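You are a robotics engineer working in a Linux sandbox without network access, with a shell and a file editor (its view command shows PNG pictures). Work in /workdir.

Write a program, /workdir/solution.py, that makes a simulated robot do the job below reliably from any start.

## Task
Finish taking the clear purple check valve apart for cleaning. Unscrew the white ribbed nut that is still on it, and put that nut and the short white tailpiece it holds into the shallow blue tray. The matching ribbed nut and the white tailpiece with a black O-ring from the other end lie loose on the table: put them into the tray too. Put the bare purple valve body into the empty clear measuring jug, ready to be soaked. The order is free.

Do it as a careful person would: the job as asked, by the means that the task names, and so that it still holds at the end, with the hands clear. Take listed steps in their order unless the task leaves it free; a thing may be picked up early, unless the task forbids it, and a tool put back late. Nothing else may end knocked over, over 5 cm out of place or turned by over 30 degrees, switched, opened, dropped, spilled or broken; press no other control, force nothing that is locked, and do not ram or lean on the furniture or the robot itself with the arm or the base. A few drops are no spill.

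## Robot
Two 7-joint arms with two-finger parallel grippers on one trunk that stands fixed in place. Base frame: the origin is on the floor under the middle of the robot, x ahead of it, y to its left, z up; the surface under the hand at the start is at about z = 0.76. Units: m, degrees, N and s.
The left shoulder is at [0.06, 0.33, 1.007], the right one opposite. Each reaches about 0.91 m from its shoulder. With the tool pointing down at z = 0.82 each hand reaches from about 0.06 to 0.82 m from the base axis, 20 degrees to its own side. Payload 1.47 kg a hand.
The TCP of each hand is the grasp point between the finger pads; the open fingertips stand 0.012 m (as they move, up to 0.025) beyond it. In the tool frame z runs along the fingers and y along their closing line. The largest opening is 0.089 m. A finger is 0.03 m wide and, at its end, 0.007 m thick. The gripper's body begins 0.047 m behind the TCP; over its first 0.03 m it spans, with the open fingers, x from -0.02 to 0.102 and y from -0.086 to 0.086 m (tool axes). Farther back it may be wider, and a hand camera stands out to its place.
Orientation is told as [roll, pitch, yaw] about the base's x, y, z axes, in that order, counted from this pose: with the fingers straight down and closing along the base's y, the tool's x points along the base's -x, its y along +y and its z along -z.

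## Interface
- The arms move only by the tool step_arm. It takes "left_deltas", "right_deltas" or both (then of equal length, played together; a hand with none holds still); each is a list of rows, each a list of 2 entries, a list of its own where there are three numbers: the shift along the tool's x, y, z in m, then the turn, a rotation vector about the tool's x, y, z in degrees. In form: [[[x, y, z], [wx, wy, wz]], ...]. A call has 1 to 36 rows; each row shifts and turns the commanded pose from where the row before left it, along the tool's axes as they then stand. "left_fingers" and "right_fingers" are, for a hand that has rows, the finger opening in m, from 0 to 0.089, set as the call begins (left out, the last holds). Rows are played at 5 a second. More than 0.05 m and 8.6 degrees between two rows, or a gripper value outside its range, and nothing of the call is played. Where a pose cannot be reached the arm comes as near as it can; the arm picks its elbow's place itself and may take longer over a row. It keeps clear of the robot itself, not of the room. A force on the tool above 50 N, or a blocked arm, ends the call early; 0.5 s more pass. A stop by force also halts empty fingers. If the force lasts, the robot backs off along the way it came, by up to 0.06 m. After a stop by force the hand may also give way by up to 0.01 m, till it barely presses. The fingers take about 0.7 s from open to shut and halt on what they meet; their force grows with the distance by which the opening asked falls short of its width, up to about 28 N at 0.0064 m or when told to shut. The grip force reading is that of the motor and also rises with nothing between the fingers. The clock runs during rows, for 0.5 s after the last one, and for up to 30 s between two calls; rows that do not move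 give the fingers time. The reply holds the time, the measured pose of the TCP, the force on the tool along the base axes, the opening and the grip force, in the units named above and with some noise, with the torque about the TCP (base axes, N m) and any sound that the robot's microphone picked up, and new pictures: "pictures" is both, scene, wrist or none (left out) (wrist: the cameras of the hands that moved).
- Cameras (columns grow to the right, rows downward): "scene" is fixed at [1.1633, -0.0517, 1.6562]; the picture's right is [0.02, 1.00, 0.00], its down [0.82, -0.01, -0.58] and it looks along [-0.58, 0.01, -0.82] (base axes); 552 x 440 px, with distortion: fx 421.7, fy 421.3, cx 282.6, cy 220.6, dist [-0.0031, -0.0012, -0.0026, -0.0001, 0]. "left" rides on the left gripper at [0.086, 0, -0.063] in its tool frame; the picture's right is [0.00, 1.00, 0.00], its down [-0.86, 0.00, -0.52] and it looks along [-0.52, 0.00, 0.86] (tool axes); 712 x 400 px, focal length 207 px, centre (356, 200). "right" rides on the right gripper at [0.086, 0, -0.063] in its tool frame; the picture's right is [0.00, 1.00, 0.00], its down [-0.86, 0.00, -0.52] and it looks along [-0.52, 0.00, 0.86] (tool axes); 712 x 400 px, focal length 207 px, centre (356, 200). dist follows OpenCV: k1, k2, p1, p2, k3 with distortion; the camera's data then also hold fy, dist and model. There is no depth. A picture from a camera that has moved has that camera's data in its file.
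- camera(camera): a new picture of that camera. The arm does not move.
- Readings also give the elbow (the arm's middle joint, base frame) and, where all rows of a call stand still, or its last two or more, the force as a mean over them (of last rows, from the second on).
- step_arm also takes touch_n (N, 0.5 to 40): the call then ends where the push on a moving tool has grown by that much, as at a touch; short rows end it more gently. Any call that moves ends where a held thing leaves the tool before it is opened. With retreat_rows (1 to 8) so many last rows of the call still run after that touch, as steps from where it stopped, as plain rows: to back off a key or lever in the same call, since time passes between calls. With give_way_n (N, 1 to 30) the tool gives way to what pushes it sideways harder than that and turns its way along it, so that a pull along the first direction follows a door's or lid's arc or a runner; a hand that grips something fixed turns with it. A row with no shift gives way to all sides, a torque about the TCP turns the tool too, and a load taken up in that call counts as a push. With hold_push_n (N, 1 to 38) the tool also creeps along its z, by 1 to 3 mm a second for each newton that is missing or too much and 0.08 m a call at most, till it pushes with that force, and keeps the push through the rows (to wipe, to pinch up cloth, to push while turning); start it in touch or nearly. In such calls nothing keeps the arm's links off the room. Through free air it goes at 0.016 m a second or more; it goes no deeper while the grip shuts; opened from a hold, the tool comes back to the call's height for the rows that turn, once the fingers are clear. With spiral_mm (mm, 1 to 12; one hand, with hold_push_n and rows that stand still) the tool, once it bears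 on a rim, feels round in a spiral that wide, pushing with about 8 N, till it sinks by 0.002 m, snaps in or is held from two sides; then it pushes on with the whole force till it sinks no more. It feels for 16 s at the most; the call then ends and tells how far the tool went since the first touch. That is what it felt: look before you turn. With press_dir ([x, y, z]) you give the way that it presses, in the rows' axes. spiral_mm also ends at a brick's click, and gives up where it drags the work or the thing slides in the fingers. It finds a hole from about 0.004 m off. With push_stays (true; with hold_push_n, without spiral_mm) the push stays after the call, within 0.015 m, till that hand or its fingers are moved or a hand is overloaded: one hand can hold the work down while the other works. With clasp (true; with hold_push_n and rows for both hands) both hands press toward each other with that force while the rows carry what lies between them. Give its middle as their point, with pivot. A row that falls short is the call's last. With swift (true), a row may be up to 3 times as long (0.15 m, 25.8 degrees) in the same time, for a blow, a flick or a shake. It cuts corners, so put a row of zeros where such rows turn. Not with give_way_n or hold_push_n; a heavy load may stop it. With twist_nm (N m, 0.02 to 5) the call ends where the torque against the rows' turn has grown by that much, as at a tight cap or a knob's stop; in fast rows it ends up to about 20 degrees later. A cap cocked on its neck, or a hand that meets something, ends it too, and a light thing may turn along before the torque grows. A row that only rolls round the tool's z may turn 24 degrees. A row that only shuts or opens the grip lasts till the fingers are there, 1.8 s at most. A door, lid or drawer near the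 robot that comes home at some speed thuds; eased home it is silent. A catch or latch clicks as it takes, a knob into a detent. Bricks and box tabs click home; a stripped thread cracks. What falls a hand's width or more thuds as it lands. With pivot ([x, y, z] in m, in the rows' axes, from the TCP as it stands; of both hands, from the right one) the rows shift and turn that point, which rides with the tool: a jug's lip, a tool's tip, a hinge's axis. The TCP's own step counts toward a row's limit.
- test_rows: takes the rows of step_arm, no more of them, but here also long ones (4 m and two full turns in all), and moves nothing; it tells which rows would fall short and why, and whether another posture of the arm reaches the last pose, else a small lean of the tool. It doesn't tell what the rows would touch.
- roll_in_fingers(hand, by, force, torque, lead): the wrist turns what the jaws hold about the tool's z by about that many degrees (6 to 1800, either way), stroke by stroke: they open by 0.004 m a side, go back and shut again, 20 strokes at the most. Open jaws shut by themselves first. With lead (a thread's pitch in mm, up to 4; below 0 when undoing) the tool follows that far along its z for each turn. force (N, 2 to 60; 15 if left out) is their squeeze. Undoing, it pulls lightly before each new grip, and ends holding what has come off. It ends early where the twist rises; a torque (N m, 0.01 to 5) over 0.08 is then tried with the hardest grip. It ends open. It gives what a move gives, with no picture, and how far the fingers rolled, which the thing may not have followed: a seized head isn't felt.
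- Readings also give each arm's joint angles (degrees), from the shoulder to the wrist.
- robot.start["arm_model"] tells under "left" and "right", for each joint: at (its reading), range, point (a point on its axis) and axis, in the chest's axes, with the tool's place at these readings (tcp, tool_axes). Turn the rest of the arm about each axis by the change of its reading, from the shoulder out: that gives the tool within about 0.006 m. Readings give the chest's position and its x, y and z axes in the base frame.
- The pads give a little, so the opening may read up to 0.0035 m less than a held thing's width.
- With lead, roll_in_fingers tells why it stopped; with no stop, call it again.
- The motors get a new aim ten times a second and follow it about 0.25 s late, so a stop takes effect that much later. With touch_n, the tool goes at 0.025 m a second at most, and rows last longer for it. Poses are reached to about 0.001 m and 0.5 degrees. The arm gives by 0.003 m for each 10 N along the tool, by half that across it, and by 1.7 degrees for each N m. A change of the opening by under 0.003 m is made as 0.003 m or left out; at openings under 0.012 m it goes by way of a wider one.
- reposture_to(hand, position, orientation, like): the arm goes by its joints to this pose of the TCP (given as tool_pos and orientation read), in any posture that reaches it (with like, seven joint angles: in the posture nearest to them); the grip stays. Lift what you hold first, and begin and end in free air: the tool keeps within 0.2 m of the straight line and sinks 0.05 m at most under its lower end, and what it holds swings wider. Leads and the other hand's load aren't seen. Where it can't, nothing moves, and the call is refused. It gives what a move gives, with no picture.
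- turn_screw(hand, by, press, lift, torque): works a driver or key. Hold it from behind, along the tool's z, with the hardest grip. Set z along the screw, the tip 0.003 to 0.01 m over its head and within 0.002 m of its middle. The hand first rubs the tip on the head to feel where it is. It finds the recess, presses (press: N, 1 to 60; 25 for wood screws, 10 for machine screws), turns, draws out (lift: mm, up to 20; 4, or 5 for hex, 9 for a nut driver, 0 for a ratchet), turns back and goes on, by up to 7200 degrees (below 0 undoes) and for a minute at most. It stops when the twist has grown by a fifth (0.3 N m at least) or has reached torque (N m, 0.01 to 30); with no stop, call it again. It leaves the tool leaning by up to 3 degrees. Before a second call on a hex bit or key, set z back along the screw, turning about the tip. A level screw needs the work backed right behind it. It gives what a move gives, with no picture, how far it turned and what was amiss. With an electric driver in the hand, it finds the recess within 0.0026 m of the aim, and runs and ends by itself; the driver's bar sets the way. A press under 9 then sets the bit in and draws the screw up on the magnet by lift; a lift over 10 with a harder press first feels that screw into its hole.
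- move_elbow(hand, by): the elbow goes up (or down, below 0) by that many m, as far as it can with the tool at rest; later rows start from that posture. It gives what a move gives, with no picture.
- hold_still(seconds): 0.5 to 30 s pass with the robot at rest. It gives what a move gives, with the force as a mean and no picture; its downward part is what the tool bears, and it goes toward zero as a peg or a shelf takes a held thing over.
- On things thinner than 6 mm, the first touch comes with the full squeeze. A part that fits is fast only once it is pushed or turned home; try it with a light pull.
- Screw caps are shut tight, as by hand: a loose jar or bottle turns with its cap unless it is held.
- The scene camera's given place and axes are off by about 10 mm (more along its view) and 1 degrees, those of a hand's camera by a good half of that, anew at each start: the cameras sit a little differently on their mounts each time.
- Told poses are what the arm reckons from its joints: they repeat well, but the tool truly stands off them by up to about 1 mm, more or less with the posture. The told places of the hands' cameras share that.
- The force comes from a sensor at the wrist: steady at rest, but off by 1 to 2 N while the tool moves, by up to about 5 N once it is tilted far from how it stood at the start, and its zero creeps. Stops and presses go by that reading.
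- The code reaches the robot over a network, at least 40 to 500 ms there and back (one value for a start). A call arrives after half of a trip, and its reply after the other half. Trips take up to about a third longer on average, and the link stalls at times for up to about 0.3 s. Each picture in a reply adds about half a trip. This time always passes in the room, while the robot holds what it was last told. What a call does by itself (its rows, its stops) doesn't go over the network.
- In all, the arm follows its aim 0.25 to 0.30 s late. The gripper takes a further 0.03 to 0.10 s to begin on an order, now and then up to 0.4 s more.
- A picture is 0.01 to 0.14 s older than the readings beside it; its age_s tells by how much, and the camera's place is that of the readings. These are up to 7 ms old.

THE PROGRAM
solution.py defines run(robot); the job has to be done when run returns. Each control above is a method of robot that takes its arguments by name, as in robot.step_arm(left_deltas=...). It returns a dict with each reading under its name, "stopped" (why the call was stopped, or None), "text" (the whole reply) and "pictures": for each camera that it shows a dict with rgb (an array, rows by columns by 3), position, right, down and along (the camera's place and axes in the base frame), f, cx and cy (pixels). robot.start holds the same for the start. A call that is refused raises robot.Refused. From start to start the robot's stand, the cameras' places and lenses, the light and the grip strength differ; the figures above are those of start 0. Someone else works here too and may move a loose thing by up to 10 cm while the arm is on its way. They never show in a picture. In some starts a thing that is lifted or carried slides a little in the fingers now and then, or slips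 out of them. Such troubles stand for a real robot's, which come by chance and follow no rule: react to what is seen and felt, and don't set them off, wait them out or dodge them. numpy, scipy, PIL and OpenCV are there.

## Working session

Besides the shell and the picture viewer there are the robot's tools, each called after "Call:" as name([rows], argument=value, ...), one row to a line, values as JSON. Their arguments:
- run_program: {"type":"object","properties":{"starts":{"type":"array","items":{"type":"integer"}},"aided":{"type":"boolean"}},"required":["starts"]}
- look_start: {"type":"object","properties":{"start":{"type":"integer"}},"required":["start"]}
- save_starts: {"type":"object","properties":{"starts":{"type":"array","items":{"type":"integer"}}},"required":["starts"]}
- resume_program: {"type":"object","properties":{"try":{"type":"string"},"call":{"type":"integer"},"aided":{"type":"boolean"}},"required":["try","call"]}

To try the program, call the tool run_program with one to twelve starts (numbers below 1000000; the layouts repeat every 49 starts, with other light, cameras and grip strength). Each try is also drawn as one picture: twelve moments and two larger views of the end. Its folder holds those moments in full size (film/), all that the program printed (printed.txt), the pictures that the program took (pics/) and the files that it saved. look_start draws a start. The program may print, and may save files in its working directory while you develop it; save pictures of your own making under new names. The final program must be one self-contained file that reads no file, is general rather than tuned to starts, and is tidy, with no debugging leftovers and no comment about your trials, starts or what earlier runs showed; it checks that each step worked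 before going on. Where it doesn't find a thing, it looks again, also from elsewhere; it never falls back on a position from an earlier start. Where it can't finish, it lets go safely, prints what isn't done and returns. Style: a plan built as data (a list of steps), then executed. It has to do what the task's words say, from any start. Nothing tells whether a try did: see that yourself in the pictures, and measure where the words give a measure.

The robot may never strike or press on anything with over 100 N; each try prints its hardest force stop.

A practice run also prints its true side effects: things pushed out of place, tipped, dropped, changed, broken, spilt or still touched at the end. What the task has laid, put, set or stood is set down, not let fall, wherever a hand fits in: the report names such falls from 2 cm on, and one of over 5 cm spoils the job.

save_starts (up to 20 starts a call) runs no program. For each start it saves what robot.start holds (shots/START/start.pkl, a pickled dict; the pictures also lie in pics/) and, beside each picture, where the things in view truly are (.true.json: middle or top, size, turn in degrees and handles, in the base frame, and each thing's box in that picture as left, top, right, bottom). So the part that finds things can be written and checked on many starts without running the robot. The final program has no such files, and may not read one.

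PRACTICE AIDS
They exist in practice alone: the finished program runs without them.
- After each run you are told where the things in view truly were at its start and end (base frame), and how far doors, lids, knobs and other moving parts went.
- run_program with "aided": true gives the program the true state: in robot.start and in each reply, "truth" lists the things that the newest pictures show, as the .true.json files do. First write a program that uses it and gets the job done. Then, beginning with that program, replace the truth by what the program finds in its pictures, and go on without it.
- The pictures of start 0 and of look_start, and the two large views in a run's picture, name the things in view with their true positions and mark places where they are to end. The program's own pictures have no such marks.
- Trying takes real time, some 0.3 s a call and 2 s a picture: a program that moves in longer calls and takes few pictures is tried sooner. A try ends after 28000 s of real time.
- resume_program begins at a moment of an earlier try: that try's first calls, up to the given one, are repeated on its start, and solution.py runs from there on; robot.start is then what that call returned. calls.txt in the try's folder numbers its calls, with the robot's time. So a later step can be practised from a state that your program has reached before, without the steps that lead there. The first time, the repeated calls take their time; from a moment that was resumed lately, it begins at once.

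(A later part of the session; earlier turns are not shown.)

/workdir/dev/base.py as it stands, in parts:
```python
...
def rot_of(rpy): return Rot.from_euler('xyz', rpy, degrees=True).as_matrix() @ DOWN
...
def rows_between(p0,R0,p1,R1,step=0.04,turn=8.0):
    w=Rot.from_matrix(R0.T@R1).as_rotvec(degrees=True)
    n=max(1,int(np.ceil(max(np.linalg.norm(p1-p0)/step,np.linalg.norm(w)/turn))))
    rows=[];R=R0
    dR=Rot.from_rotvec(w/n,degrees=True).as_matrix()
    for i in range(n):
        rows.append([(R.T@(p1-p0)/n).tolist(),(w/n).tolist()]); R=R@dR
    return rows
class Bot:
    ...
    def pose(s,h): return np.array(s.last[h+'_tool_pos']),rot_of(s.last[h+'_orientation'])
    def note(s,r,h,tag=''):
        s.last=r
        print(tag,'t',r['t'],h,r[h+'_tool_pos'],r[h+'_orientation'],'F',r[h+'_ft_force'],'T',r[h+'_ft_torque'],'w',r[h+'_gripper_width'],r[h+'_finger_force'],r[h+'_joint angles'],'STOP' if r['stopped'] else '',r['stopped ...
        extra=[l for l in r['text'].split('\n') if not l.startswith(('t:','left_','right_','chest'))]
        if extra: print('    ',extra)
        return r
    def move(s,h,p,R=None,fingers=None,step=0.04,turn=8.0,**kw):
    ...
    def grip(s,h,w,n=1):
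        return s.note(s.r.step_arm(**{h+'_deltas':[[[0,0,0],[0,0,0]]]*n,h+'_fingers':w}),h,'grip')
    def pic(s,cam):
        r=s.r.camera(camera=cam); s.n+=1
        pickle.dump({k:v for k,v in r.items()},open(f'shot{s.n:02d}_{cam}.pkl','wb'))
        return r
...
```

Call:
run_program(starts=[0], aided=true)

```text
start 0: the program ran to its end; ended at 30 s after 25 calls; force stops 0; side effects: none; picture: runs/003_start0/film.png
truly, at the start (base frame, m): clear check valve middle [0.674, 0.05, 0.791], turned -24.0 degrees; outlet tailpiece middle [0.641, -0.023, 0.791], turned 156.0 degrees; blue parts tray middle [0.59, -0.15, 0.77], turned -90.0 degrees; inlet tailpiece middle [0.5, 0.05, 0.776], turned -90.0 degrees; parts tray top [0.59, -0.15, 0.764], turned -90.0 degrees; inlet union nut middle [0.47, -0.05, 0.774], turned -90.0 degrees; measuring jug middle [0.915, 0.0, 0.832], turned 0.0 degrees; inlet o-ring middle [0.5, 0.05, 0.791], turned -90.0 degrees
truly, at the end (base frame, m): clear check valve middle [0.674, 0.05, 0.791], turned -24.0 degrees; outlet tailpiece middle [0.641, -0.023, 0.791], turned 156.0 degrees; blue parts tray middle [0.59, -0.15, 0.77], turned -90.0 degrees; inlet tailpiece middle [0.5, 0.05, 0.776], turned -90.0 degrees; parts tray top [0.59, -0.15, 0.764], turned -90.0 degrees; inlet union nut middle [0.47, -0.05, 0.774], turned -90.0 degrees; measuring jug middle [0.915, 0.0, 0.832], turned 0.0 degrees; outlet union nut middle [0.649, -0.006, 0.791], turned -24.0 degrees; red desk sign middle [0.796, -0.179, 0.807], turned -106.0 degrees; desk sign back leaf middle [0.815, -0.185, 0.807], turned to 0.0 degrees (shut -20.0, open 0.0); inlet o-ring middle [0.5, 0.05, 0.791], turned -90.0 degrees
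truly, parts that move: desk sign back leaf turns from -20 (shut) to 0 (open) degrees: 0 at the start, 0 to 0 on the way, 0 at the end
8] [-0.1, -0.1, -46.9] F [0.5, -0.3, -0.1] T [0.04, 0.08, 0.0] w 0.0888 0.2 [-10.0, 84.7, 95.7, 61.2, -88.0, 97.4, -175.3]  
     ['left hand out of reach, approached as far as the arm can: row 4 (row 4: joint 7 at its end (1 is at the shoulder); short by 0.001 m and 7.0 degrees)', "left joints allow a turn about the tool's z of: [0.0, -350.0]"]
move t 17.7 left [0.4996, 0.0493, 0.86] [0.1, -0.3, 0.1] F [-0.1, 0.1, 0.0] T [-0.02, -0.03, -0.01] w 0.0888 0.1 [-31.2, 84.2, 100.5, 107.7, -81.5, 98.2, -102.3]  
     ["left joints allow a turn about the tool's z of: [70.0, -280.0]"]
move t 18.9 left [0.4996, 0.0493, 0.8151] [0.1, 0.3, 0.0] F [-0.4, 0.1, 0.0] T [-0.03, -0.06, 0.0] w 0.0888 0.0 [-31.7, 87.4, 96.2, 109.0, -85.2, 95.2, -102.4]  
     ["left joints allow a turn about the tool's z of: [70.0, -280.0]"]
move t 20.2 left [0.5005, 0.0504, 0.8604] [0.0, 0.1, 0.0] F [0.2, 0.1, -0.6] T [-0.01, 0.01, -0.01] w 0.0888 0.1 [-31.2, 84.4, 100.7, 107.4, -81.2, 98.5, -102.6]  
     ["left joints allow a turn about the tool's z of: [70.0, -280.0]"]
move t 22.3 left [0.4701, -0.0489, 0.8599] [0.0, 0.2, 0.0] F [0.0, -0.2, -0.2] T [0.03, -0.01, 0.0] w 0.0888 0.1 [-15.1, 82.7, 98.6, 98.3, -81.4, 97.4, -95.7]  
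     ["left joints allow a turn about the tool's z of: [80.0, -300.0]"]
move t 23.4 left [0.4698, -0.0506, 0.8143] [0.0, -0.3, 0.0] F [0.1, 0.1, -0.1] T [-0.02, 0.01, 0.0] w 0.0888 0.0 [-15.6, 85.9, 94.6, 100.3, -85.5, 93.8, -95.0]  
     ["left joints allow a turn about the tool's z of: [80.0, -270.0]"]
move t 25.0 left [0.4993, -0.0001, 0.9506] [-0.1, -0.1, 0.0] F [-0.3, -0.1, -0.2] T [0.01, -0.04, 0.0] w 0.0888 0.1 [-19.7, 76.6, 106.4, 93.7, -75.1, 104.9, -102.1]  
     ["left joints allow a turn about the tool's z of: [70.0, -300.0]"]
move t 28.2 left [0.7407, -0.0015, 0.9891] [-0.8, -16.1, -15.8] F [0.9, 0.3, -0.3] T [-0.04, 0.12, -0.02] w 0.0888 0.0 [16.3, 72.7, 94.9, 20.3, -93.6, 92.7, -159.2]  
     ['left hand out of reach, approached as far as the arm can: row 7 (row 7: the arm is stretched; short by 0.022 m and 2.0 degrees)', "left joints allow a turn about the tool's z of: [20.0, -330.0]"]
move t 29.2 left [0.7421, -0.0011, 0.9893] [-0.8, -16.3, -16.0] F [1.3, 0.0, -0.3] T [-0.03, 0.17, -0.02] w 0.0888 0.0 [16.0, 72.7, 94.9, 20.6, -93.5, 92.4, -159.4]  
     ['left hand out of reach, approached as far as the arm can: row 1 (row 1: the arm is stretched; short by 0.034 m and 3.0 degrees)', "left joints allow a turn about the tool's z of: [10.0, -330.0]"]
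```

```bash
cd /workdir/runs/003_start0; ls . pics film; cut -c1-900 printed.txt | head -30; cat calls.txt | cut -c1-150 | head -8
```

```text
.:
calls.txt
film
film.png
pics
printed.txt
shot01_left.pkl
shot02_left.pkl
shot03_left.pkl
shot04_left.pkl
shot05_left.pkl
shot06_left.pkl
shot07_left.pkl
shot08_left.pkl
shot09_left.pkl
shot10_left.pkl
shot11_scene.pkl
solution.py

film:
00_0s.png
01_5s.png
02_5s.png
03_11s.png
04_18s.png
05_18s.png
06_23s.png
07_23s.png
08_29s.png
09_30s.png
10_30s.png
11_30s.png

pics:
000_left.json
000_left.png
000_right.json
000_right.png
000_scene.json
000_scene.png
004_left.json
004_left.png
006_left.json
006_left.png
009_left.json
009_left.png
012_left.json
012_left.png
015_left.json
015_left.png
017_left.json
017_left.png
022_left.json
022_left.png
024_left.json
024_left.png
026_left.json
026_left.png
029_left.json
029_left.png
030_scene.json
030_scene.png
[{'name': 'clear check valve', 'centre': [0.674, 0.05, 0.791], 'size': [0.061, 0.061, 0.192], 'yaw': -24.0, 'tilt': 90, 'foot_top_z': [0.76, 0.821]}, {'name': 'outlet tailpiece', 'centre': [0.641, -0.023, 0.791], 'size': [0.049, 0.049, 0.032], 'yaw': 156.0, 'tilt': 90, 'foot_top_z': [0.766, 0.816]}, {'name': 'blue parts tray', 'centre': [0.59, -0.15, 0.77], 'size': [0.17, 0.12, 0.02], 'yaw': -90.0, 'tilt': 0, 'foot_top_z': [0.76, 0.78]}, {'name': 'inlet tailpiece', 'centre': [0.5, 0.05, 0.776], 'size': [0.049, 0.049, 0.032], 'yaw': -90.0, 'tilt': 0, 'foot_top_z': [0.76, 0.792]}, {'name': 'parts tray', 'top': [0.59, -0.15, 0.764], 'size': [0.164, 0.114], 'yaw': -90.0}, {'name': 'inlet union nut', 'centre': [0.47, -0.05, 0.774], 'size': [0.061, 0.061, 0.029], 'yaw': -90.0, 'tilt': 0, 'foot_top_z': [0.76, 0.789]}, {'name': 'measuring jug', 'centre': [0.915, 0.0, 0.832], 'size': [0.173,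 0.12
['Refused', 'start']
move t 1.6 right [0.33, -0.3502, 1.1499] [0.2, 0.0, 0.0] F [0.4, -0.1, 0.1] T [0.01, 0.08, 0.0] w 0.0888 0.0 [60.2, -50.9, -31.8, 117.0, -25.3, 107.4, -149.3]  
     ["right joints allow a turn about the tool's z of: [360.0, -80.0]"]
move t 5.1 left [0.6737, 0.0507, 0.9522] [0.1, 0.0, -0.1] F [0.0, 0.0, 0.0] T [-0.01, 0.0, 0.0] w 0.0888 0.0 [30.5, 47.0, -12.3, 51.6, 8.9, 82.3, -159.2]  
     ["left joints allow a turn about the tool's z of: [20.0, -350.0]"]
dict_keys(['stopped', 'text', 'taken', 'truth', 'pictures'])
taken
move t 6.6 left [0.664, 0.0279, 0.8432] [0.0, -0.2, -24.3] F [-0.3, -1.0, 0.4] T [0.12, -0.04, 0.0] w 0.0888 0.4 [23.2, 48.9, 5.6, 65.6, -4.7, 65.5, -175.5]  
     ["left joints allow a turn about the tool's z of: [0.0, -360.0]"]
move t 10.6 left [0.6739, 0.0516, 0.8373] [0.1, 0.1, 66.4] F [0.3, 0.0, 0.0] T [-0.01, 0.04, 0.0] w 0.0888 0.0 [31.0, 49.5, -11.0, 66.1, 9.3, 65.3, -93.7]  
     ["left joints allow a turn about the tool's z of: [90.0, -290.0]"]
move t 13.9 left [0.6748, 0.0511, 0.8411] [0.2, 0.0, -24.0] F [-0.1, -0.2, 0.0] T [0.03, -0.02, -0.01] w 0.0888 0.1 [18.0, 49.4, 10.8, 65.6, -9.1, 65.8, -175.2]  
     ["left joints allow a turn about the tool's z of: [0.0, -360.0]"]
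move t 15.5 left [0.6748, 0.0518, 0.8408] [-0.1, -0.1, -46.9] F [0.5, -0.3, -0.1] T [0.04, 0.08, 0.0] w 0.0888 0.2 [-10.0, 84.7, 95.7, 61.2, -88.0, 97.4, -175.3]  
     ['left hand out of reach, approached as far as the arm can: row 4 (row 4: joint 7 at its end (1 is at the shoulder); short by 0.001 m and 7.0 degrees)', "left joints allow a turn about the tool's z of: [0.0, -350.0]"]
move t 17.7 left [0.4996, 0.0493, 0.86] [0.1, -0.3, 0.1] F [-0.1, 0.1, 0.0] T [-0.02, -0.03, -0.01] w 0.0888 0.1 [-31.2, 84.2, 100.5, 107.7, -81.5, 98.2, -102.3]  
     ["left joints allow a turn about the tool's z of: [70.0, -280.0]"]
move t 18.9 left [0.4996, 0.0493, 0.8151] [0.1, 0.3, 0.0] F [-0.4, 0.1, 0.0] T [-0.03, -0.06, 0.0] w 0.0888 0.0 [-31.7, 87.4, 96.2, 109.0, -85.2, 95.2, -102.4]  
     ["left joints allow a turn about the tool's z of: [70.0, -280.0]"]
move t 20.2 left [0.5005, 0.0504, 0.8604] [0.0, 0.1, 0.0] F [0.2, 0.1, -0.6] T [-0.01, 0.01, -0.01] w 0.0888 0.1 [-31.2, 84.4, 100.7, 107.4, -81.2, 98.5, -102.6]  
     ["left joints allow a turn about the tool's z of: [70.0, -280.0]"]
move t 22.3 left [0.4701, -0.0489, 0.8599] [0.0, 0.2, 0.0] F [0.0, -0.2, -0.2] T [0.03, -0.01, 0.0] w 0.0888 0.1 [-15.1, 82.7, 98.6, 98.3, -81.4, 97.4, -95.7]  
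     ["left joints allow a turn about the tool's z of: [80.0, -300.0]"]
move t 23.4 left [0.4698, -0.0506, 0.8143] [0.0, -0.3, 0.0] F [0.1, 0.1, -0.1] T [-0.02, 0.01, 0.0] w 0.0888 0.0 [-15.6, 85.9, 94.6, 100.3, -85.5, 93.8, -95.0]  
     ["left joints allow a turn about the tool's z of: [80.0, -270.0]"]
move t 25.0 left [0.4993, -0.0001, 0.9506] [-0.1, -0.1, 0.0] F [-0.3, -0.1, -0.2] T [0.01, -0.04, 0.0] w 0.0888 0.1 [-19.7, 76.6, 106.4, 93.7, -75.1, 104.9, -102.1]  
     ["left joints allow a turn about the tool's z of: [70.0, -300.0]"]
move t 28.2 left [0.7407, -0.0015, 0.9891] [-0.8, -16.1, -15.8] F [0.9, 0.3, -0.3] T [-0.04, 0.12, -0.02] w 0.0888 0.0 [16.3, 72.7, 94.9, 20.3, -93.6, 92.7, -159.2]  
     ['left hand out of reach, approached as far as the arm can: row 7 (row 7: the arm is stretched; short by 0.022 m and 2.0 degrees)', "left joints allow a turn about the tool's z of: [20.0, -330.0]"]
1 1.6 s step_arm
2 5.1 s step_arm
3 5.3 s camera
4 6.6 s step_arm
5 6.7 s camera
6 10.6 s step_arm
7 10.8 s camera
8 13.9 s step_arm
```

```bash
cd /workdir/dev; cat > mont.py <<'EOF'
import sys,cv2,numpy as np
# mont.py out cols scale files...
out,cols,sc=sys.argv[1],int(sys.argv[2]),float(sys.argv[3])
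ims=[]
for f in sys.argv[4:]:
    crop=None
    if ':' in f: f,c=f.split(':'); crop=list(map(int,c.split(',')))
    im=cv2.imread(f)
    if crop: im=im[crop[1]:crop[3],crop[0]:crop[2]]
    im=cv2.resize(im,None,fx=sc,fy=sc,interpolation=cv2.INTER_CUBIC if sc>1 else cv2.INTER_AREA)
    cv2.putText(im,f.split('/')[-1][:-4],(3,14),0,0.45,(0,255,255),1)
    ims.append(im)
H=max(i.shape[0] for i in ims);W=max(i.shape[1] for i in ims)
ims=[cv2.copyMakeBorder(i,0,H-i.shape[0],0,W-i.shape[1],0) for i in ims]
while len(ims)%cols: ims.append(ims[0]*0)
cv2.imwrite(out,np.vstack([np.hstack(ims[i:i+cols]) for i in range(0,len(ims),cols)]))
EOF
cd ../runs/003_start0/pics; python3 /workdir/dev/mont.py /workdir/pics/a.png 2 1.2 004_left.png 006_left.png 009_left.png 017_left.png 022_left.png 026_left.png
```

```text
(no output)
```

View /workdir/pics/a.png

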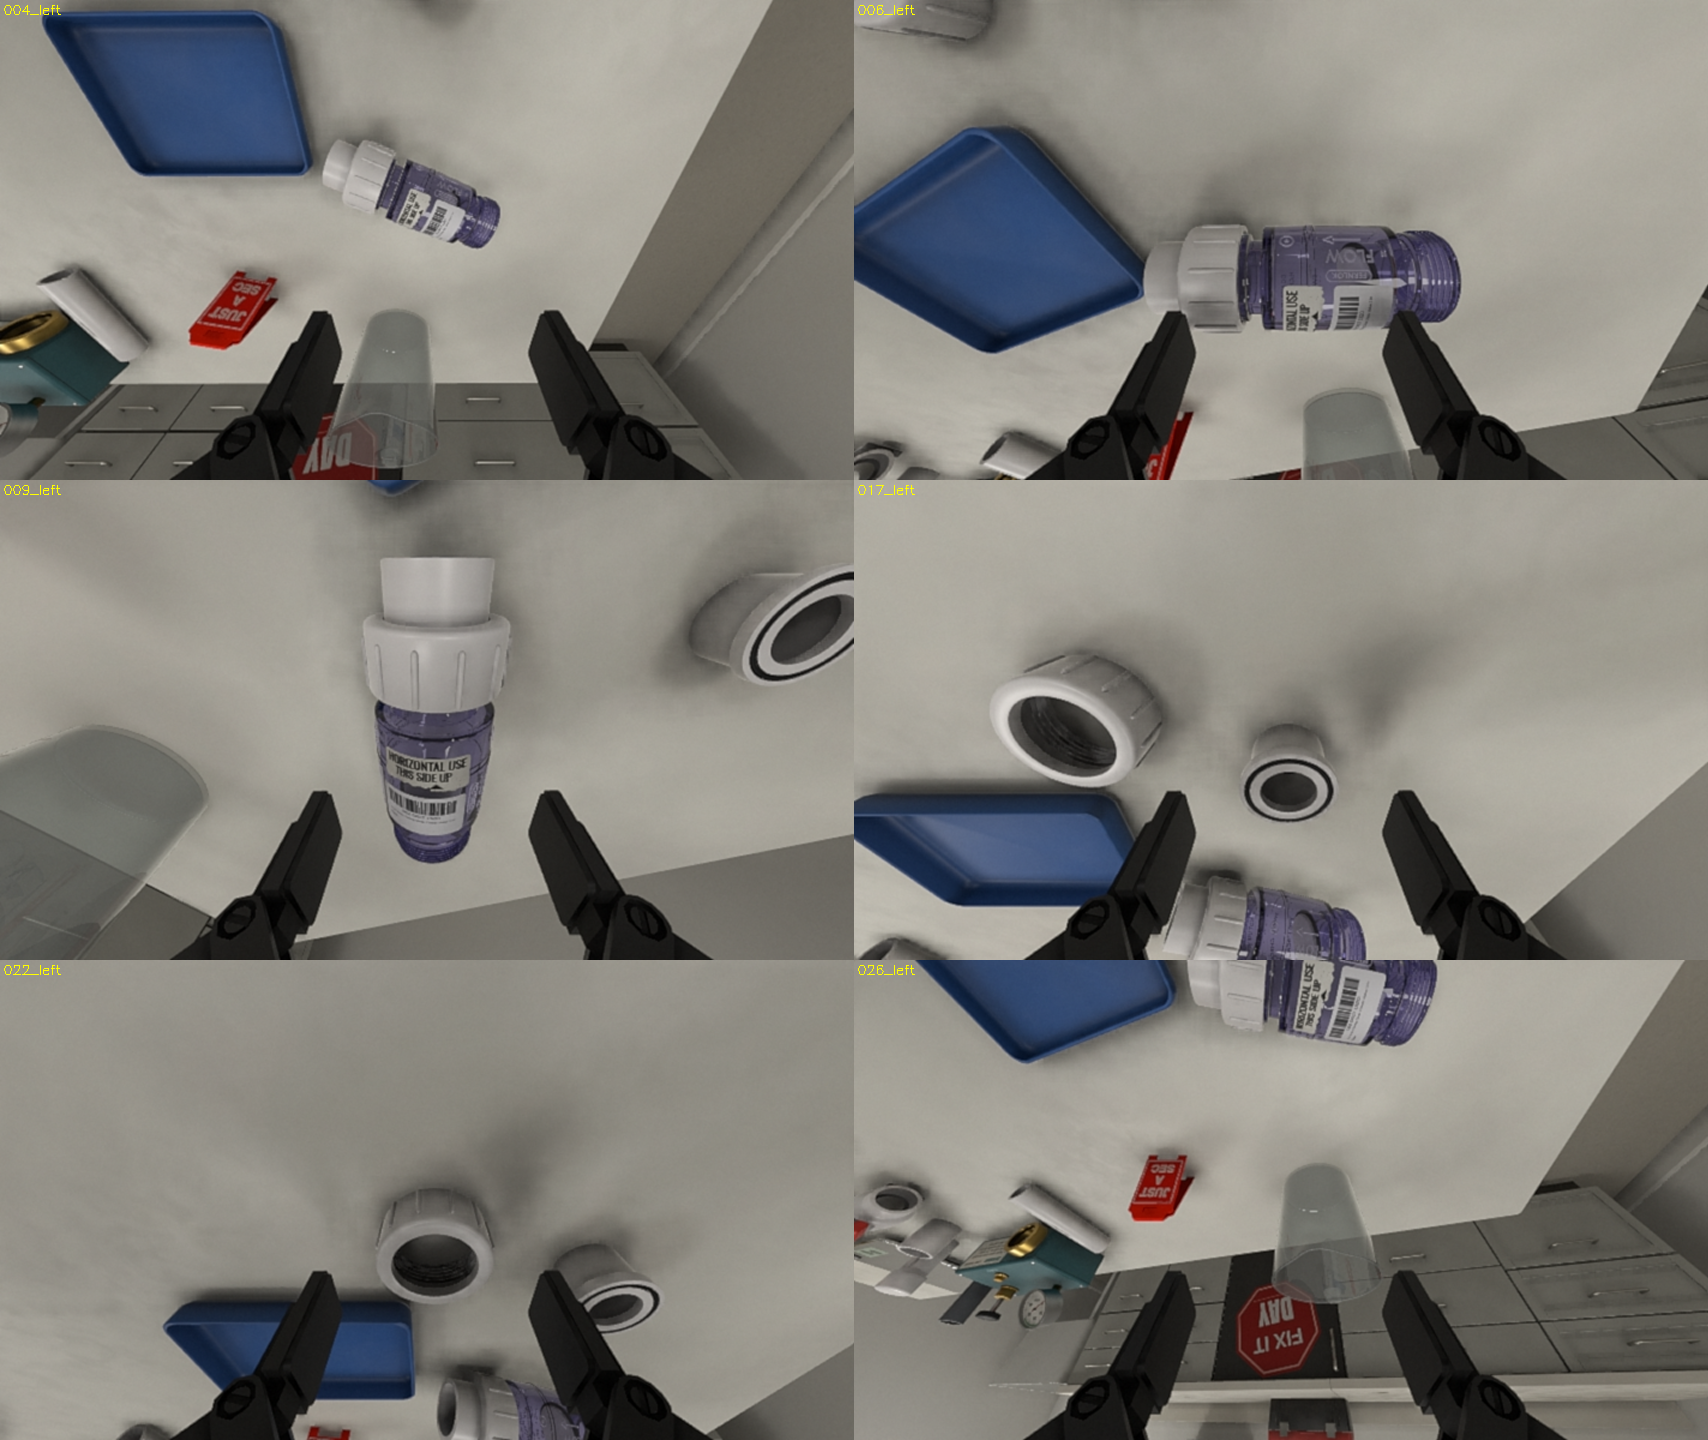

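```bash
cd /workdir/dev; cat > ortho.py <<'EOF'
import numpy as np,cv2,pickle
def proj(p,X):
    d=np.asarray(X)-p['position']; z=d@p['along']
    return np.stack([p['cx']+p['f']*(d@p['right'])/z,p['cy']+p['f']*(d@p['down'])/z],-1)
def ortho(p,o,u,v,n,m,res):
    a,b=np.meshgrid((np.arange(n)-n/2)*res,(np.arange(m)-m/2)*res)
    X=np.array(o)+a[...,None]*np.array(u)+b[...,None]*np.array(v)
    q=proj(p,X).astype(np.float32)
    im=cv2.remap(p['rgb'],q[...,0],q[...,1],cv2.INTER_CUBIC)[:,:,::-1].copy()
    for k in range(-20,21):
        x=int(n/2+k*0.01/res); y=int(m/2+k*0.01/res)
        cv2.line(im,(x,0),(x,15),(0,0,255)); cv2.putText(im,str(k*10),(x-8,28),0,0.35,(0,0,255))
        cv2.line(im,(0,y),(15,y),(0,0,255)); cv2.putText(im,str(k*10),(18,y+4),0,0.35,(0,0,255))
    return im
if __name__=='__main__':
    L=lambda n:pickle.load(open(f'../runs/003_start0/shot{n:02d}_left.pkl','rb'))['pictures']['left']
    a=np.array([-np.sin(np.radians(24)),-np.cos(np.radians(24)),0]); s=np.cross([0,0,1],a)
    p=L(2); c=np.array([0.674,0.05,0.791]); d=c-p['position']; d-=a*(d@a); d/=np.linalg.norm(d)
    i1=ortho(p,c,a,np.cross(d,a),900,360,0.00025)
    i2=ortho(L(3),c,a,s,900,360,0.00025)
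    p=L(11-1)
    sc=pickle.load(open('../shots/1/start.pkl','rb'))['pictures']['scene']
    c=np.array([0.9,0.05,0.835]); d=c-sc['position']; d[2]=0; d/=np.linalg.norm(d)
    i3=ortho(sc,c,np.cross(d,[0,0,1]),[0,0,-1],900,720,0.0003)
    cv2.imwrite('../pics/a.png',np.hstack([np.vstack([i1,i2]),i3]))
EOF
python3 ortho.py
```

```text
(no output)
```

View /workdir/pics/a.png

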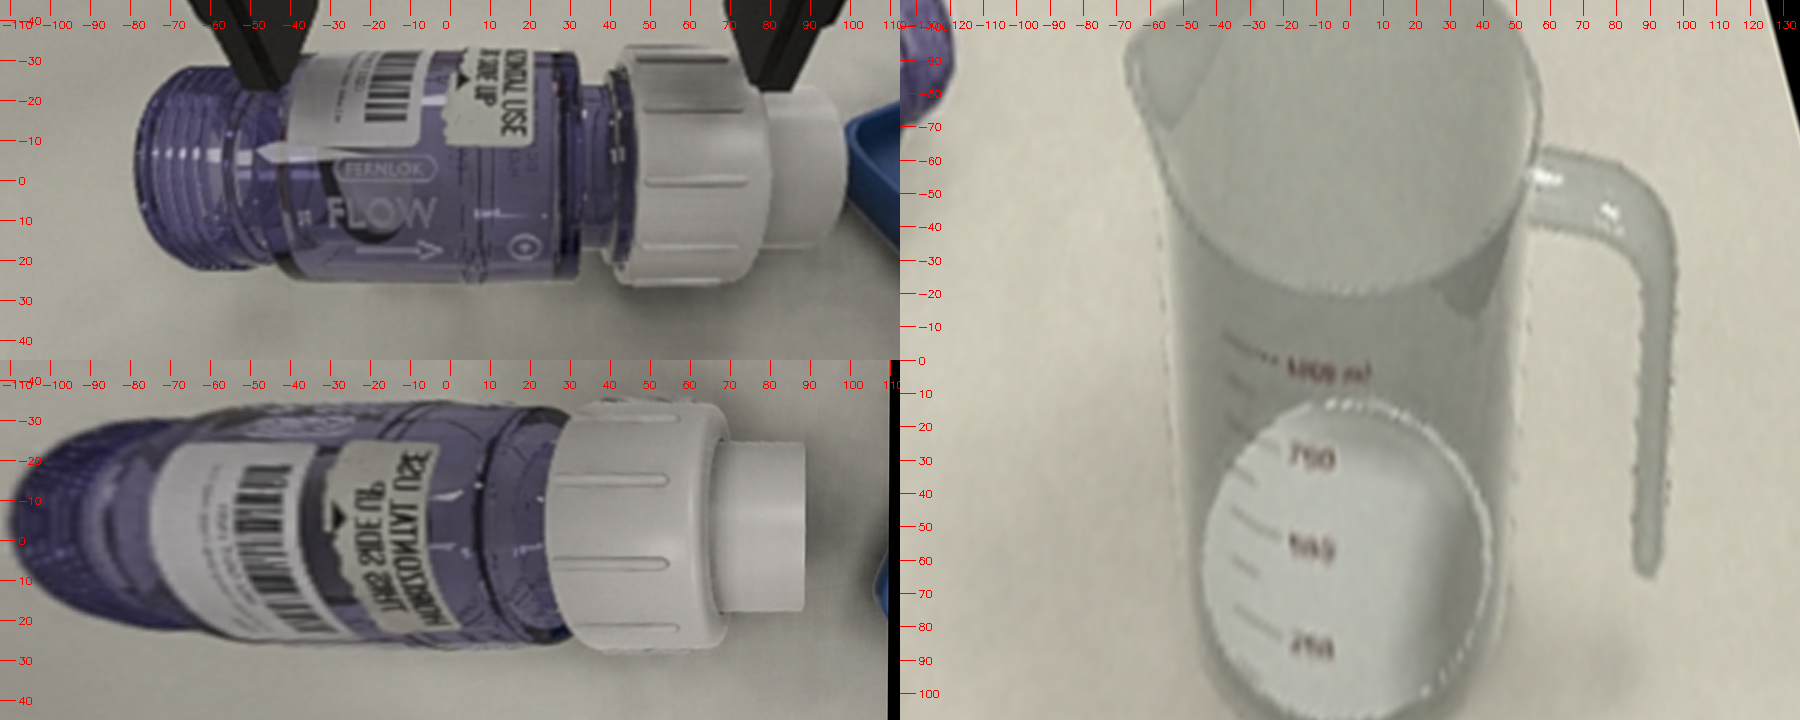

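```bash
cd /workdir/dev; cat > kin.py <<'EOF'
class Kinematics:
    """Forward and inverse kinematics of one arm, from the model that the robot tells."""
    def __init__(self, start, hand):
        m = start['arm_model'][hand]
        axes = np.array(start['chest axes']).T
        self.at = np.radians(m['at'])
        self.low, self.high = np.radians(m['range']).T
        self.points = np.array(m['point']) @ axes.T + start['chest position']
        self.axes = np.array(m['axis']) @ axes.T
        self.axes /= np.linalg.norm(self.axes, axis=1, keepdims=True)
        self.tcp = axes @ m['tcp'] + start['chest position']
        self.tool = Rot.from_matrix(axes @ np.array(m['tool_axes']).T).as_matrix()
        self.shoulder = self.points[0]

    def chain(self, q):
        turns = Rot.from_rotvec(self.axes * (q - self.at)[:, None]).as_matrix()
        R, t = np.eye(3), np.zeros(3)
        points, axes = np.zeros((7, 3)), np.zeros((7, 3))
        for i in range(7):
            points[i], axes[i] = R @ self.points[i] + t, R @ self.axes[i]
            R = R @ turns[i]
            t = points[i] - R @ self.points[i]
        return R @ self.tcp + t, R @ self.tool, points, axes

    def solve(self, p, R, q, margin=3.0, rounds=40):
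        q = np.radians(q)
        low, high = self.low + np.radians(margin), self.high - np.radians(margin)
        for _ in range(rounds):
            tp, tR, points, axes = self.chain(q)
            e = np.r_[p - tp, 0.2 * Rot.from_matrix(R @ tR.T).as_rotvec()]
            miss = np.linalg.norm(e)
            if miss < 3e-4:
                break
            J = np.vstack([np.cross(axes, tp - points).T, 0.2 * axes.T])
            for _ in range(2):
                dq = J.T @ np.linalg.solve(J @ J.T + 1e-4 * np.eye(6), e)
                stuck = ((q <= low) & (dq < 0)) | ((q >= high) & (dq > 0))
                if not stuck.any():
                    break
                J[:, stuck] = 0
            q = np.clip(q + dq * min(1, 0.4 / max(np.abs(dq).max(), 1e-9)), low, high)
        return np.degrees(q), miss
EOF
cat base.py kin.py > lib.py; cat > k1.py <<'EOF'
from lib import *
np.set_printoptions(precision=3,suppress=True,linewidth=200)
s=pickle.load(open('../shots/0/start.pkl','rb'))
K={h:Kinematics(s,h) for h in('left','right')}
print(K['left'].chain(np.radians([16.0, 72.7, 94.9, 20.6, -93.5, 92.4, -159.4]))[0], [0.7421, -0.0011, 0.9893])
def tool(heading,tilt,camup):
    # z tilted from straight down toward heading
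    return rot_of([0,-tilt,heading])@(np.diag([-1,-1,1]) if camup else np.eye(3))
def track(h,q,p1,R1,show=True):
    k=K[h]; p0,R0=k.chain(np.radians(q))[:2]
    w=Rot.from_matrix(R0.T@R1).as_rotvec(); n=20; worst=0; lowz=9
    for i in range(1,n+1):
        q,m=k.solve(p0+(np.array(p1)-p0)*i/n,R0@Rot.from_rotvec(w*i/n).as_matrix(),q); worst=max(worst,m)
        lowz=min(lowz,k.chain(np.radians(q))[2][3:,2].min())
    P=k.chain(np.radians(q))[2]
    if show: print(h,np.array(p1),'q',q.round(0),'miss %.4f'%worst,'elbow',P[3],'wrist',P[4],'low %.3f'%lowz)
    return q
if __name__=='__main__':
  for jug in [(0.9,0),(0.9,0.05),(0.85,0),(0.85,0.1)]:
    d=np.array([jug[0]-0.06,jug[1]-0.33,0]); D=np.linalg.norm(d); d/=D; hd=np.degrees(np.arctan2(d[1],d[0]))
    for tilt in(40,45,50,55,60,65):
        out=[]
        for z in(0.90,1.05):
            q=np.array([20,60,0,60,0,20,0.]);ok=None
            for r in np.arange(0.78,0.93,0.002):
                q,m=K['left'].solve(np.array([0.06,0.33,z])+d*r,tool(hd,tilt,True),q)
                if m<5e-4: ok=r;qq=q
            out+=[round(ok,3),qq.round(0)]
        print(jug,round(D,3),tilt,*out)
    break
  q=s['left_joint angles']
  q=track('left',q,[0.674,0.05,0.9],rot_of([0,0,66]))
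  for yaw in(0,60,120,180): q=track('left',q,[0.674,0.05,0.9],rot_of([0,0,66+yaw]))
EOF
python3 k1.py
```

```text
[ 0.742 -0.001  0.989] [0.7421, -0.0011, 0.9893]
(0.9, 0) 0.902 40 0.864 [21. 73.  0. 30. -0. 37.  0.] 0.84 [21. 63.  0. 23. -0. 54.  0.]
(0.9, 0) 0.902 45 0.876 [21. 75.  0. 30. -0. 30.  0.] 0.856 [21. 63.  0. 27. -0. 45.  0.]
(0.9, 0) 0.902 50 0.886 [21. 77.  0. 30. -0. 24.  0.] 0.87 [21. 63.  0. 30. -0. 37.  0.]
(0.9, 0) 0.902 55 0.894 [21. 80.  0. 27. -0. 18.  0.] 0.882 [21. 65.  0. 30. -0. 30.  0.]
(0.9, 0) 0.902 60 0.898 [21. 81. -0. 29. -0. 10.  0.] 0.892 [21. 67.  0. 30. -0. 23.  0.]
(0.9, 0) 0.902 65 0.9 [21. 83. -0. 29.  0.  3. -0.] 0.9 [21. 71.  0. 26. -0. 18.  0.]
left [0.674 0.05  0.9  ] q [ 34.  48. -17.  60.  13.  74. -95.] miss 0.0000 elbow [0.276 0.203 1.168] wrist [0.602 0.074 1.147] low 1.050
left [0.674 0.05  0.9  ] q [ 34.  48. -17.  60.  13.  74. -95.] miss 0.0000 elbow [0.276 0.203 1.168] wrist [0.602 0.074 1.147] low 1.050
left [0.674 0.05  0.9  ] q [ 39.  49. -27.  60.  21.  75. -39.] miss 0.0000 elbow [0.271 0.189 1.163] wrist [0.601 0.07  1.147] low 1.050
left [0.674 0.05  0.9  ] q [ 44.  52. -37.  59.  29.  77.  18.] miss 0.0000 elbow [0.266 0.176 1.156] wrist [0.6   0.066 1.147] low 1.050
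left [0.674 0.05  0.9  ] q [ 48.  54. -45.  59.  36.  79.  75.] miss 0.0000 elbow [0.263 0.164 1.148] wrist [0.599 0.062 1.147] low 1.050
```

```bash
cd /workdir/dev; cat > k2.py <<'EOF'
from k1 import *
q=s['left_joint angles']
print('camera down')
for yaw in(66,126,186,246): q=track('left',q,[0.674,0.05,0.9],rot_of([0,0,yaw]),False)
q=track('left',q,[0.674,0.05,0.79],rot_of([0,0,246]))
q=track('left',q,[0.64,0.05,0.92],rot_of([0,0,246]))
for hd in(-114,-90,-60,-40):
    q2=track('left',q,[0.52,0.05,0.9],tool(hd,90,False))
    q2=track('left',q2,[0.52,0.05,0.9],tool(hd,90,False)@Rot.from_euler('z',90,degrees=True).as_matrix(),False)
    q2=track('left',q2,[0.52,0.05,0.84],tool(hd,90,True))
print('camera up')
q=s['left_joint angles']
q=track('left',q,[0.674,0.05,0.79],rot_of([0,0,66]))
q=track('left',q,[0.64,0.05,0.92],rot_of([0,0,66]))
for hd in(-114,-90,-60,-40,-20):
    q2=track('left',q,[0.52,0.05,0.9],tool(hd,90,True))
    q2=track('left',q2,[0.52,0.05,0.82],tool(hd,90,True))
EOF
python3 k2.py
```

```text
[ 0.742 -0.001  0.989] [0.7421, -0.0011, 0.9893]
camera down
left [0.674 0.05  0.79 ] q [ 49.  61. -43.  66.  40.  67.  73.] miss 0.0000 elbow [0.268 0.147 1.116] wrist [0.598 0.059 1.037] low 0.940
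left [0.64 0.05 0.92] q [ 55.  47. -48.  71.  34.  77.  75.] miss 0.0001 elbow [0.227 0.158 1.183] wrist [0.565 0.062 1.167] low 0.946
left [0.52 0.05 0.9 ] q [ 19.  47. -20.  96.  84. 113.  36.] miss 0.0000 elbow [0.3   0.265 1.171] wrist [0.58  0.293 0.962] low 0.900
left [0.52 0.05 0.84] q [  15.   54.  -15.   92.   82.  109. -149.] miss 0.0000 elbow [0.322 0.273 1.137] wrist [0.584 0.292 0.905] low 0.840
left [0.52 0.05 0.9 ] q [ 28.  34. -26. 121. 102. 100.  30.] miss 0.0000 elbow [0.249 0.256 1.225] wrist [0.483 0.297 0.966] low 0.900
left [0.52 0.05 0.84] q [  33.   46.  -32.  118.  108.  107. -155.] miss 0.0000 elbow [0.277 0.221 1.179] wrist [0.487 0.297 0.909] low 0.840
left [0.52 0.05 0.9 ] q [ 45.  21. -31. 143. 136.  84.  21.] miss 0.0000 elbow [0.182 0.247 1.265] wrist [0.373 0.25  0.971] low 0.900
left [0.52 0.05 0.84] q [  66.   45.  -49.  142.  152.  103. -150.] miss 0.0001 elbow [0.19  0.135 1.191] wrist [0.364 0.245 0.906] low 0.840
left [0.52 0.05 0.9 ] q [ 60.  16. -33. 150. 168.  75.  12.] miss 0.0000 elbow [0.146 0.237 1.276] wrist [0.321 0.197 0.974] low 0.900
left [0.52 0.05 0.84] q [  56.   30.  -28.  147.  172.   86. -166.] miss 0.0003 elbow [0.184 0.189 1.238] wrist [0.319 0.195 0.914] low 0.840
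camera up
left [0.674 0.05  0.79 ] q [ 34.  54. -16.  68.  15.  61. -97.] miss 0.0000 elbow [0.288 0.192 1.14 ] wrist [0.601 0.073 1.037] low 0.940
left [0.64 0.05 0.92] q [ 38.  39. -18.  72.  12.  71. -94.] miss 0.0000 elbow [0.245 0.207 1.205] wrist [0.568 0.075 1.167] low 0.946
left [0.52 0.05 0.9 ] q [  -0.   45.    5.   96.   72.  100. -142.] miss 0.0000 elbow [0.304 0.325 1.178] wrist [0.578 0.294 0.96 ] low 0.900
left [0.52 0.05 0.82] q [   1.   56.    5.   91.   71.   98. -148.] miss 0.0000 elbow [0.332 0.323 1.128] wrist [0.583 0.292 0.884] low 0.820
left [0.52 0.05 0.9 ] q [   3.   31.    2.  121.   93.   87. -152.] miss 0.0000 elbow [0.255 0.319 1.232] wrist [0.484 0.297 0.967] low 0.900
left [0.52 0.05 0.82] q [   3.   43.    2.  116.   93.   88. -159.] miss 0.0000 elbow [0.3   0.316 1.183] wrist [0.493 0.297 0.891] low 0.820
left [0.52 0.05 0.9 ] q [  13.   18.    0.  142.  132.   77. -165.] miss 0.0000 elbow [0.196 0.298 1.27 ] wrist [0.38  0.254 0.974] low 0.900
left [0.52 0.05 0.82] q [  16.   34.   -4.  138.  133.   86. -172.] miss 0.0001 elbow [0.259 0.275 1.222] wrist [0.388 0.259 0.895] low 0.820
left [0.52 0.05 0.9 ] q [  44.   14.  -18.  149.  166.   74. -172.] miss 0.0001 elbow [0.158 0.259 1.279] wrist [0.324 0.2   0.975] low 0.900
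left [0.52 0.05 0.82] q [  42.   32.  -15.  146.  169.   88. -172.] miss 0.0000 elbow [0.215 0.207 1.229] wrist [0.324 0.2   0.895] low 0.820
left [0.52 0.05 0.9 ] q [135. 115. -75. 136. 172.  23. -54.] miss 0.0245 elbow [-0.087  0.109  0.871] wrist [0.26  0.057 0.885] low 0.871
left [0.52 0.05 0.82] q [134. 115. -68. 128. 172.  15. -51.] miss 0.0447 elbow [-0.085  0.112  0.866] wrist [0.257 0.04  0.825] low 0.825
```

```bash
cd /workdir/dev; python3 - <<'EOF'
s=open('base.py').read()
s=s.replace("""        extra=[l for l in r['text'].split('\\n') if not l.startswith(('t:','left_','right_','chest'))]
        if extra: print('    ',extra)""","""        extra=[l for l in r['text'].split('\\n') if not l.startswith(('t:','left_','right_','chest')) and 'joints allow' not in l]
        if extra: print('    ',extra)""")
s+='''    def truth(s,*cams,names=('valve','outlet')):
        T={}
        for c in cams or ('scene',):
            for t in s.pic(c)['truth']: T[t['name']]=t
        print('   TRUTH',[(n,t.get('centre'),t.get('yaw'),t.get('tilt')) for n,t in T.items() if any(k in n for k in names)])
        return T
def tool(heading,tilt,camup=False):
    return rot_of([0,-tilt,heading])@(np.diag([-1,-1,1]) if camup else np.eye(3))
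'''
open('base.py','w').write(s)
EOF
cat > e2.py <<'EOF'
def run(robot):
    b=Bot(robot)
    v=np.array([0.674,0.05,0.791]); a=np.array([-np.sin(np.radians(24)),-np.cos(np.radians(24)),0])
    b.move('right',[0.33,-0.35,1.1])
    g=v-a*0.008
    b.move('left',g+[0,0,0.1],rot_of([0,0,66]))
    b.move('left',g+[0,0,0.004],step=0.02)
    b.grip('left',0.0); b.truth('left')
    b.move('left',g+[0,0,0.08],step=0.02)
    b.note(robot.hold_still(seconds=1),'left')
    S=np.array([0.6,0.12,0.76])
    b.move('left',S+[0,0,0.12],tool(-100,90,True)); b.truth('left','scene')
    b.move('left',S+[0,0,0.07],step=0.02)
    b.move('left',S+[0,0,0.045],step=0.004,touch_n=4); T=b.truth('left','scene')
    pl,Rl=b.pose('left')
    top=pl+Rl[:,2]*0.004+[0,0,0.069]
    for S2 in [top]:
        b.move('right',[S2[0]-0.05,S2[1]-0.1,1.0],rot_of([0,0,80]))
        b.move('right',S2+[0,0,0.09],rot_of([0,0,80]))
        b.truth('right','left','scene')
        p,R=b.pose('right')
        for yaw in range(-100,181,20):
            R1=rot_of([0,0,yaw])
            rows=rows_between(p,R,p,R1,1,40)+rows_between(p,R1,S2+[0,0,0.005],R1,0.02,8)
            print(yaw,robot.test_rows(right_deltas=rows)['text'])
EOF
cat base.py e2.py > ../solution.py
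```

```text
(no output)
```

Call:
run_program(starts=[0], aided=true)

```text
start 0: the program ran to its end; ended at 27 s after 34 calls; force stops 0; side effects: valve is still touched; picture: runs/004_start0/film.png
truly, at the start (base frame, m): clear check valve middle [0.674, 0.05, 0.791], turned -24.0 degrees; outlet tailpiece middle [0.641, -0.023, 0.791], turned 156.0 degrees; blue parts tray middle [0.59, -0.15, 0.77], turned -90.0 degrees; inlet tailpiece middle [0.5, 0.05, 0.776], turned -90.0 degrees; parts tray top [0.59, -0.15, 0.764], turned -90.0 degrees; inlet union nut middle [0.47, -0.05, 0.774], turned -90.0 degrees; measuring jug middle [0.915, 0.0, 0.832], turned 0.0 degrees; inlet o-ring middle [0.5, 0.05, 0.791], turned -90.0 degrees
truly, at the end (base frame, m): clear check valve middle [0.599, 0.116, 0.824], turned -10.0 degrees; outlet tailpiece middle [0.599, 0.116, 0.904], turned 170.0 degrees; blue parts tray middle [0.59, -0.15, 0.77], turned -90.0 degrees; inlet tailpiece middle [0.5, 0.05, 0.776], turned -90.0 degrees; parts tray top [0.59, -0.15, 0.764], turned -90.0 degrees; inlet union nut middle [0.47, -0.05, 0.774], turned -90.0 degrees; measuring jug middle [0.915, 0.0, 0.832], turned 0.0 degrees; outlet union nut middle [0.599, 0.116, 0.885], turned -10.0 degrees; inlet o-ring middle [0.5, 0.05, 0.791], turned -90.0 degrees; red desk sign middle [0.796, -0.179, 0.807], turned -106.0 degrees; desk sign back leaf middle [0.815, -0.185, 0.807], turned to 0.0 degrees (shut -20.0, open 0.0)
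truly, parts that move: desk sign back leaf turns from -20 (shut) to 0 (open) degrees: 0 at the start, 0 to 0 on the way, 0 at the end
; short by 0.019 m and 0.0 degrees; another posture of the arm reaches the last pose)
-40 right hand would fall short: row 10, 11, 12, 13, 14 (row 10: joint 1 at its end (1 is at the shoulder); short by 0.019 m and 0.0 degrees; another posture of the arm reaches the last pose)
-20 right hand would fall short: row 10, 11, 12, 13, 14 (row 10: joint 1 at its end (1 is at the shoulder); short by 0.019 m and 0.0 degrees; another posture of the arm reaches the last pose)
0 right hand would fall short: row 9, 10, 11, 12, 13 (row 9: joint 1 at its end (1 is at the shoulder); short by 0.019 m and 0.0 degrees; another posture of the arm reaches the last pose)
20 right hand would fall short: row 9, 10, 11, 12, 13 (row 9: joint 1 at its end (1 is at the shoulder); short by 0.019 m and 0.0 degrees; another posture of the arm reaches the last pose)
40 right hand would fall short: row 8, 9, 10, 11, 12 (row 8: joint 1 at its end (1 is at the shoulder); short by 0.019 m and 0.0 degrees; another posture of the arm reaches the last pose)
60 right hand would fall short: row 8, 9, 10, 11, 12 (row 8: joint 1 at its end (1 is at the shoulder); short by 0.019 m and 0.0 degrees; another posture of the arm reaches the last pose)
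80 right hand would fall short: row 1, 2, 3, 4, 5, 6, 7, 8, 9, 10, 11, 12 (row 1: joint 7 at its end (1 is at the shoulder); short by 0.0 m and 10.0 degrees; another posture of the arm reaches the last pose)
100 right hand would fall short: row 1, 2, 3, 4, 5, 6, 7, 8, 9, 10, 11, 12 (row 1: joint 7 at its end (1 is at the shoulder); short by 0.0 m and 31.0 degrees; another posture of the arm reaches the last pose)
120 right hand would fall short: row 1, 2, 3, 4, 5, 6, 7, 8, 9, 10, 11, 12, 13 (row 1: joint 7 at its end (1 is at the shoulder); short by 0.0 m and 25.0 degrees; another posture of the arm reaches the last pose)
140 right hand would fall short: row 1, 2, 3, 4, 5, 6, 7, 8, 9, 10, 11, 12, 13 (row 1: joint 7 at its end (1 is at the shoulder); short by 0.0 m and 35.0 degrees; another posture of the arm reaches the last pose)
160 right hand would fall short: row 1, 2, 3, 4, 5, 6, 7, 8, 9, 10, 11, 12, 13, 14 (row 1: joint 7 at its end (1 is at the shoulder); short by 0.0 m and 31.0 degrees; another posture of the arm reaches the last pose)
180 right hand would fall short: row 1, 2, 3, 4, 5, 6, 7, 8, 9, 10, 11, 12, 13, 14 (row 1: joint 7 at its end (1 is at the shoulder); short by 0.0 m and 36.0 degrees; another posture of the arm reaches the last pose)
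```

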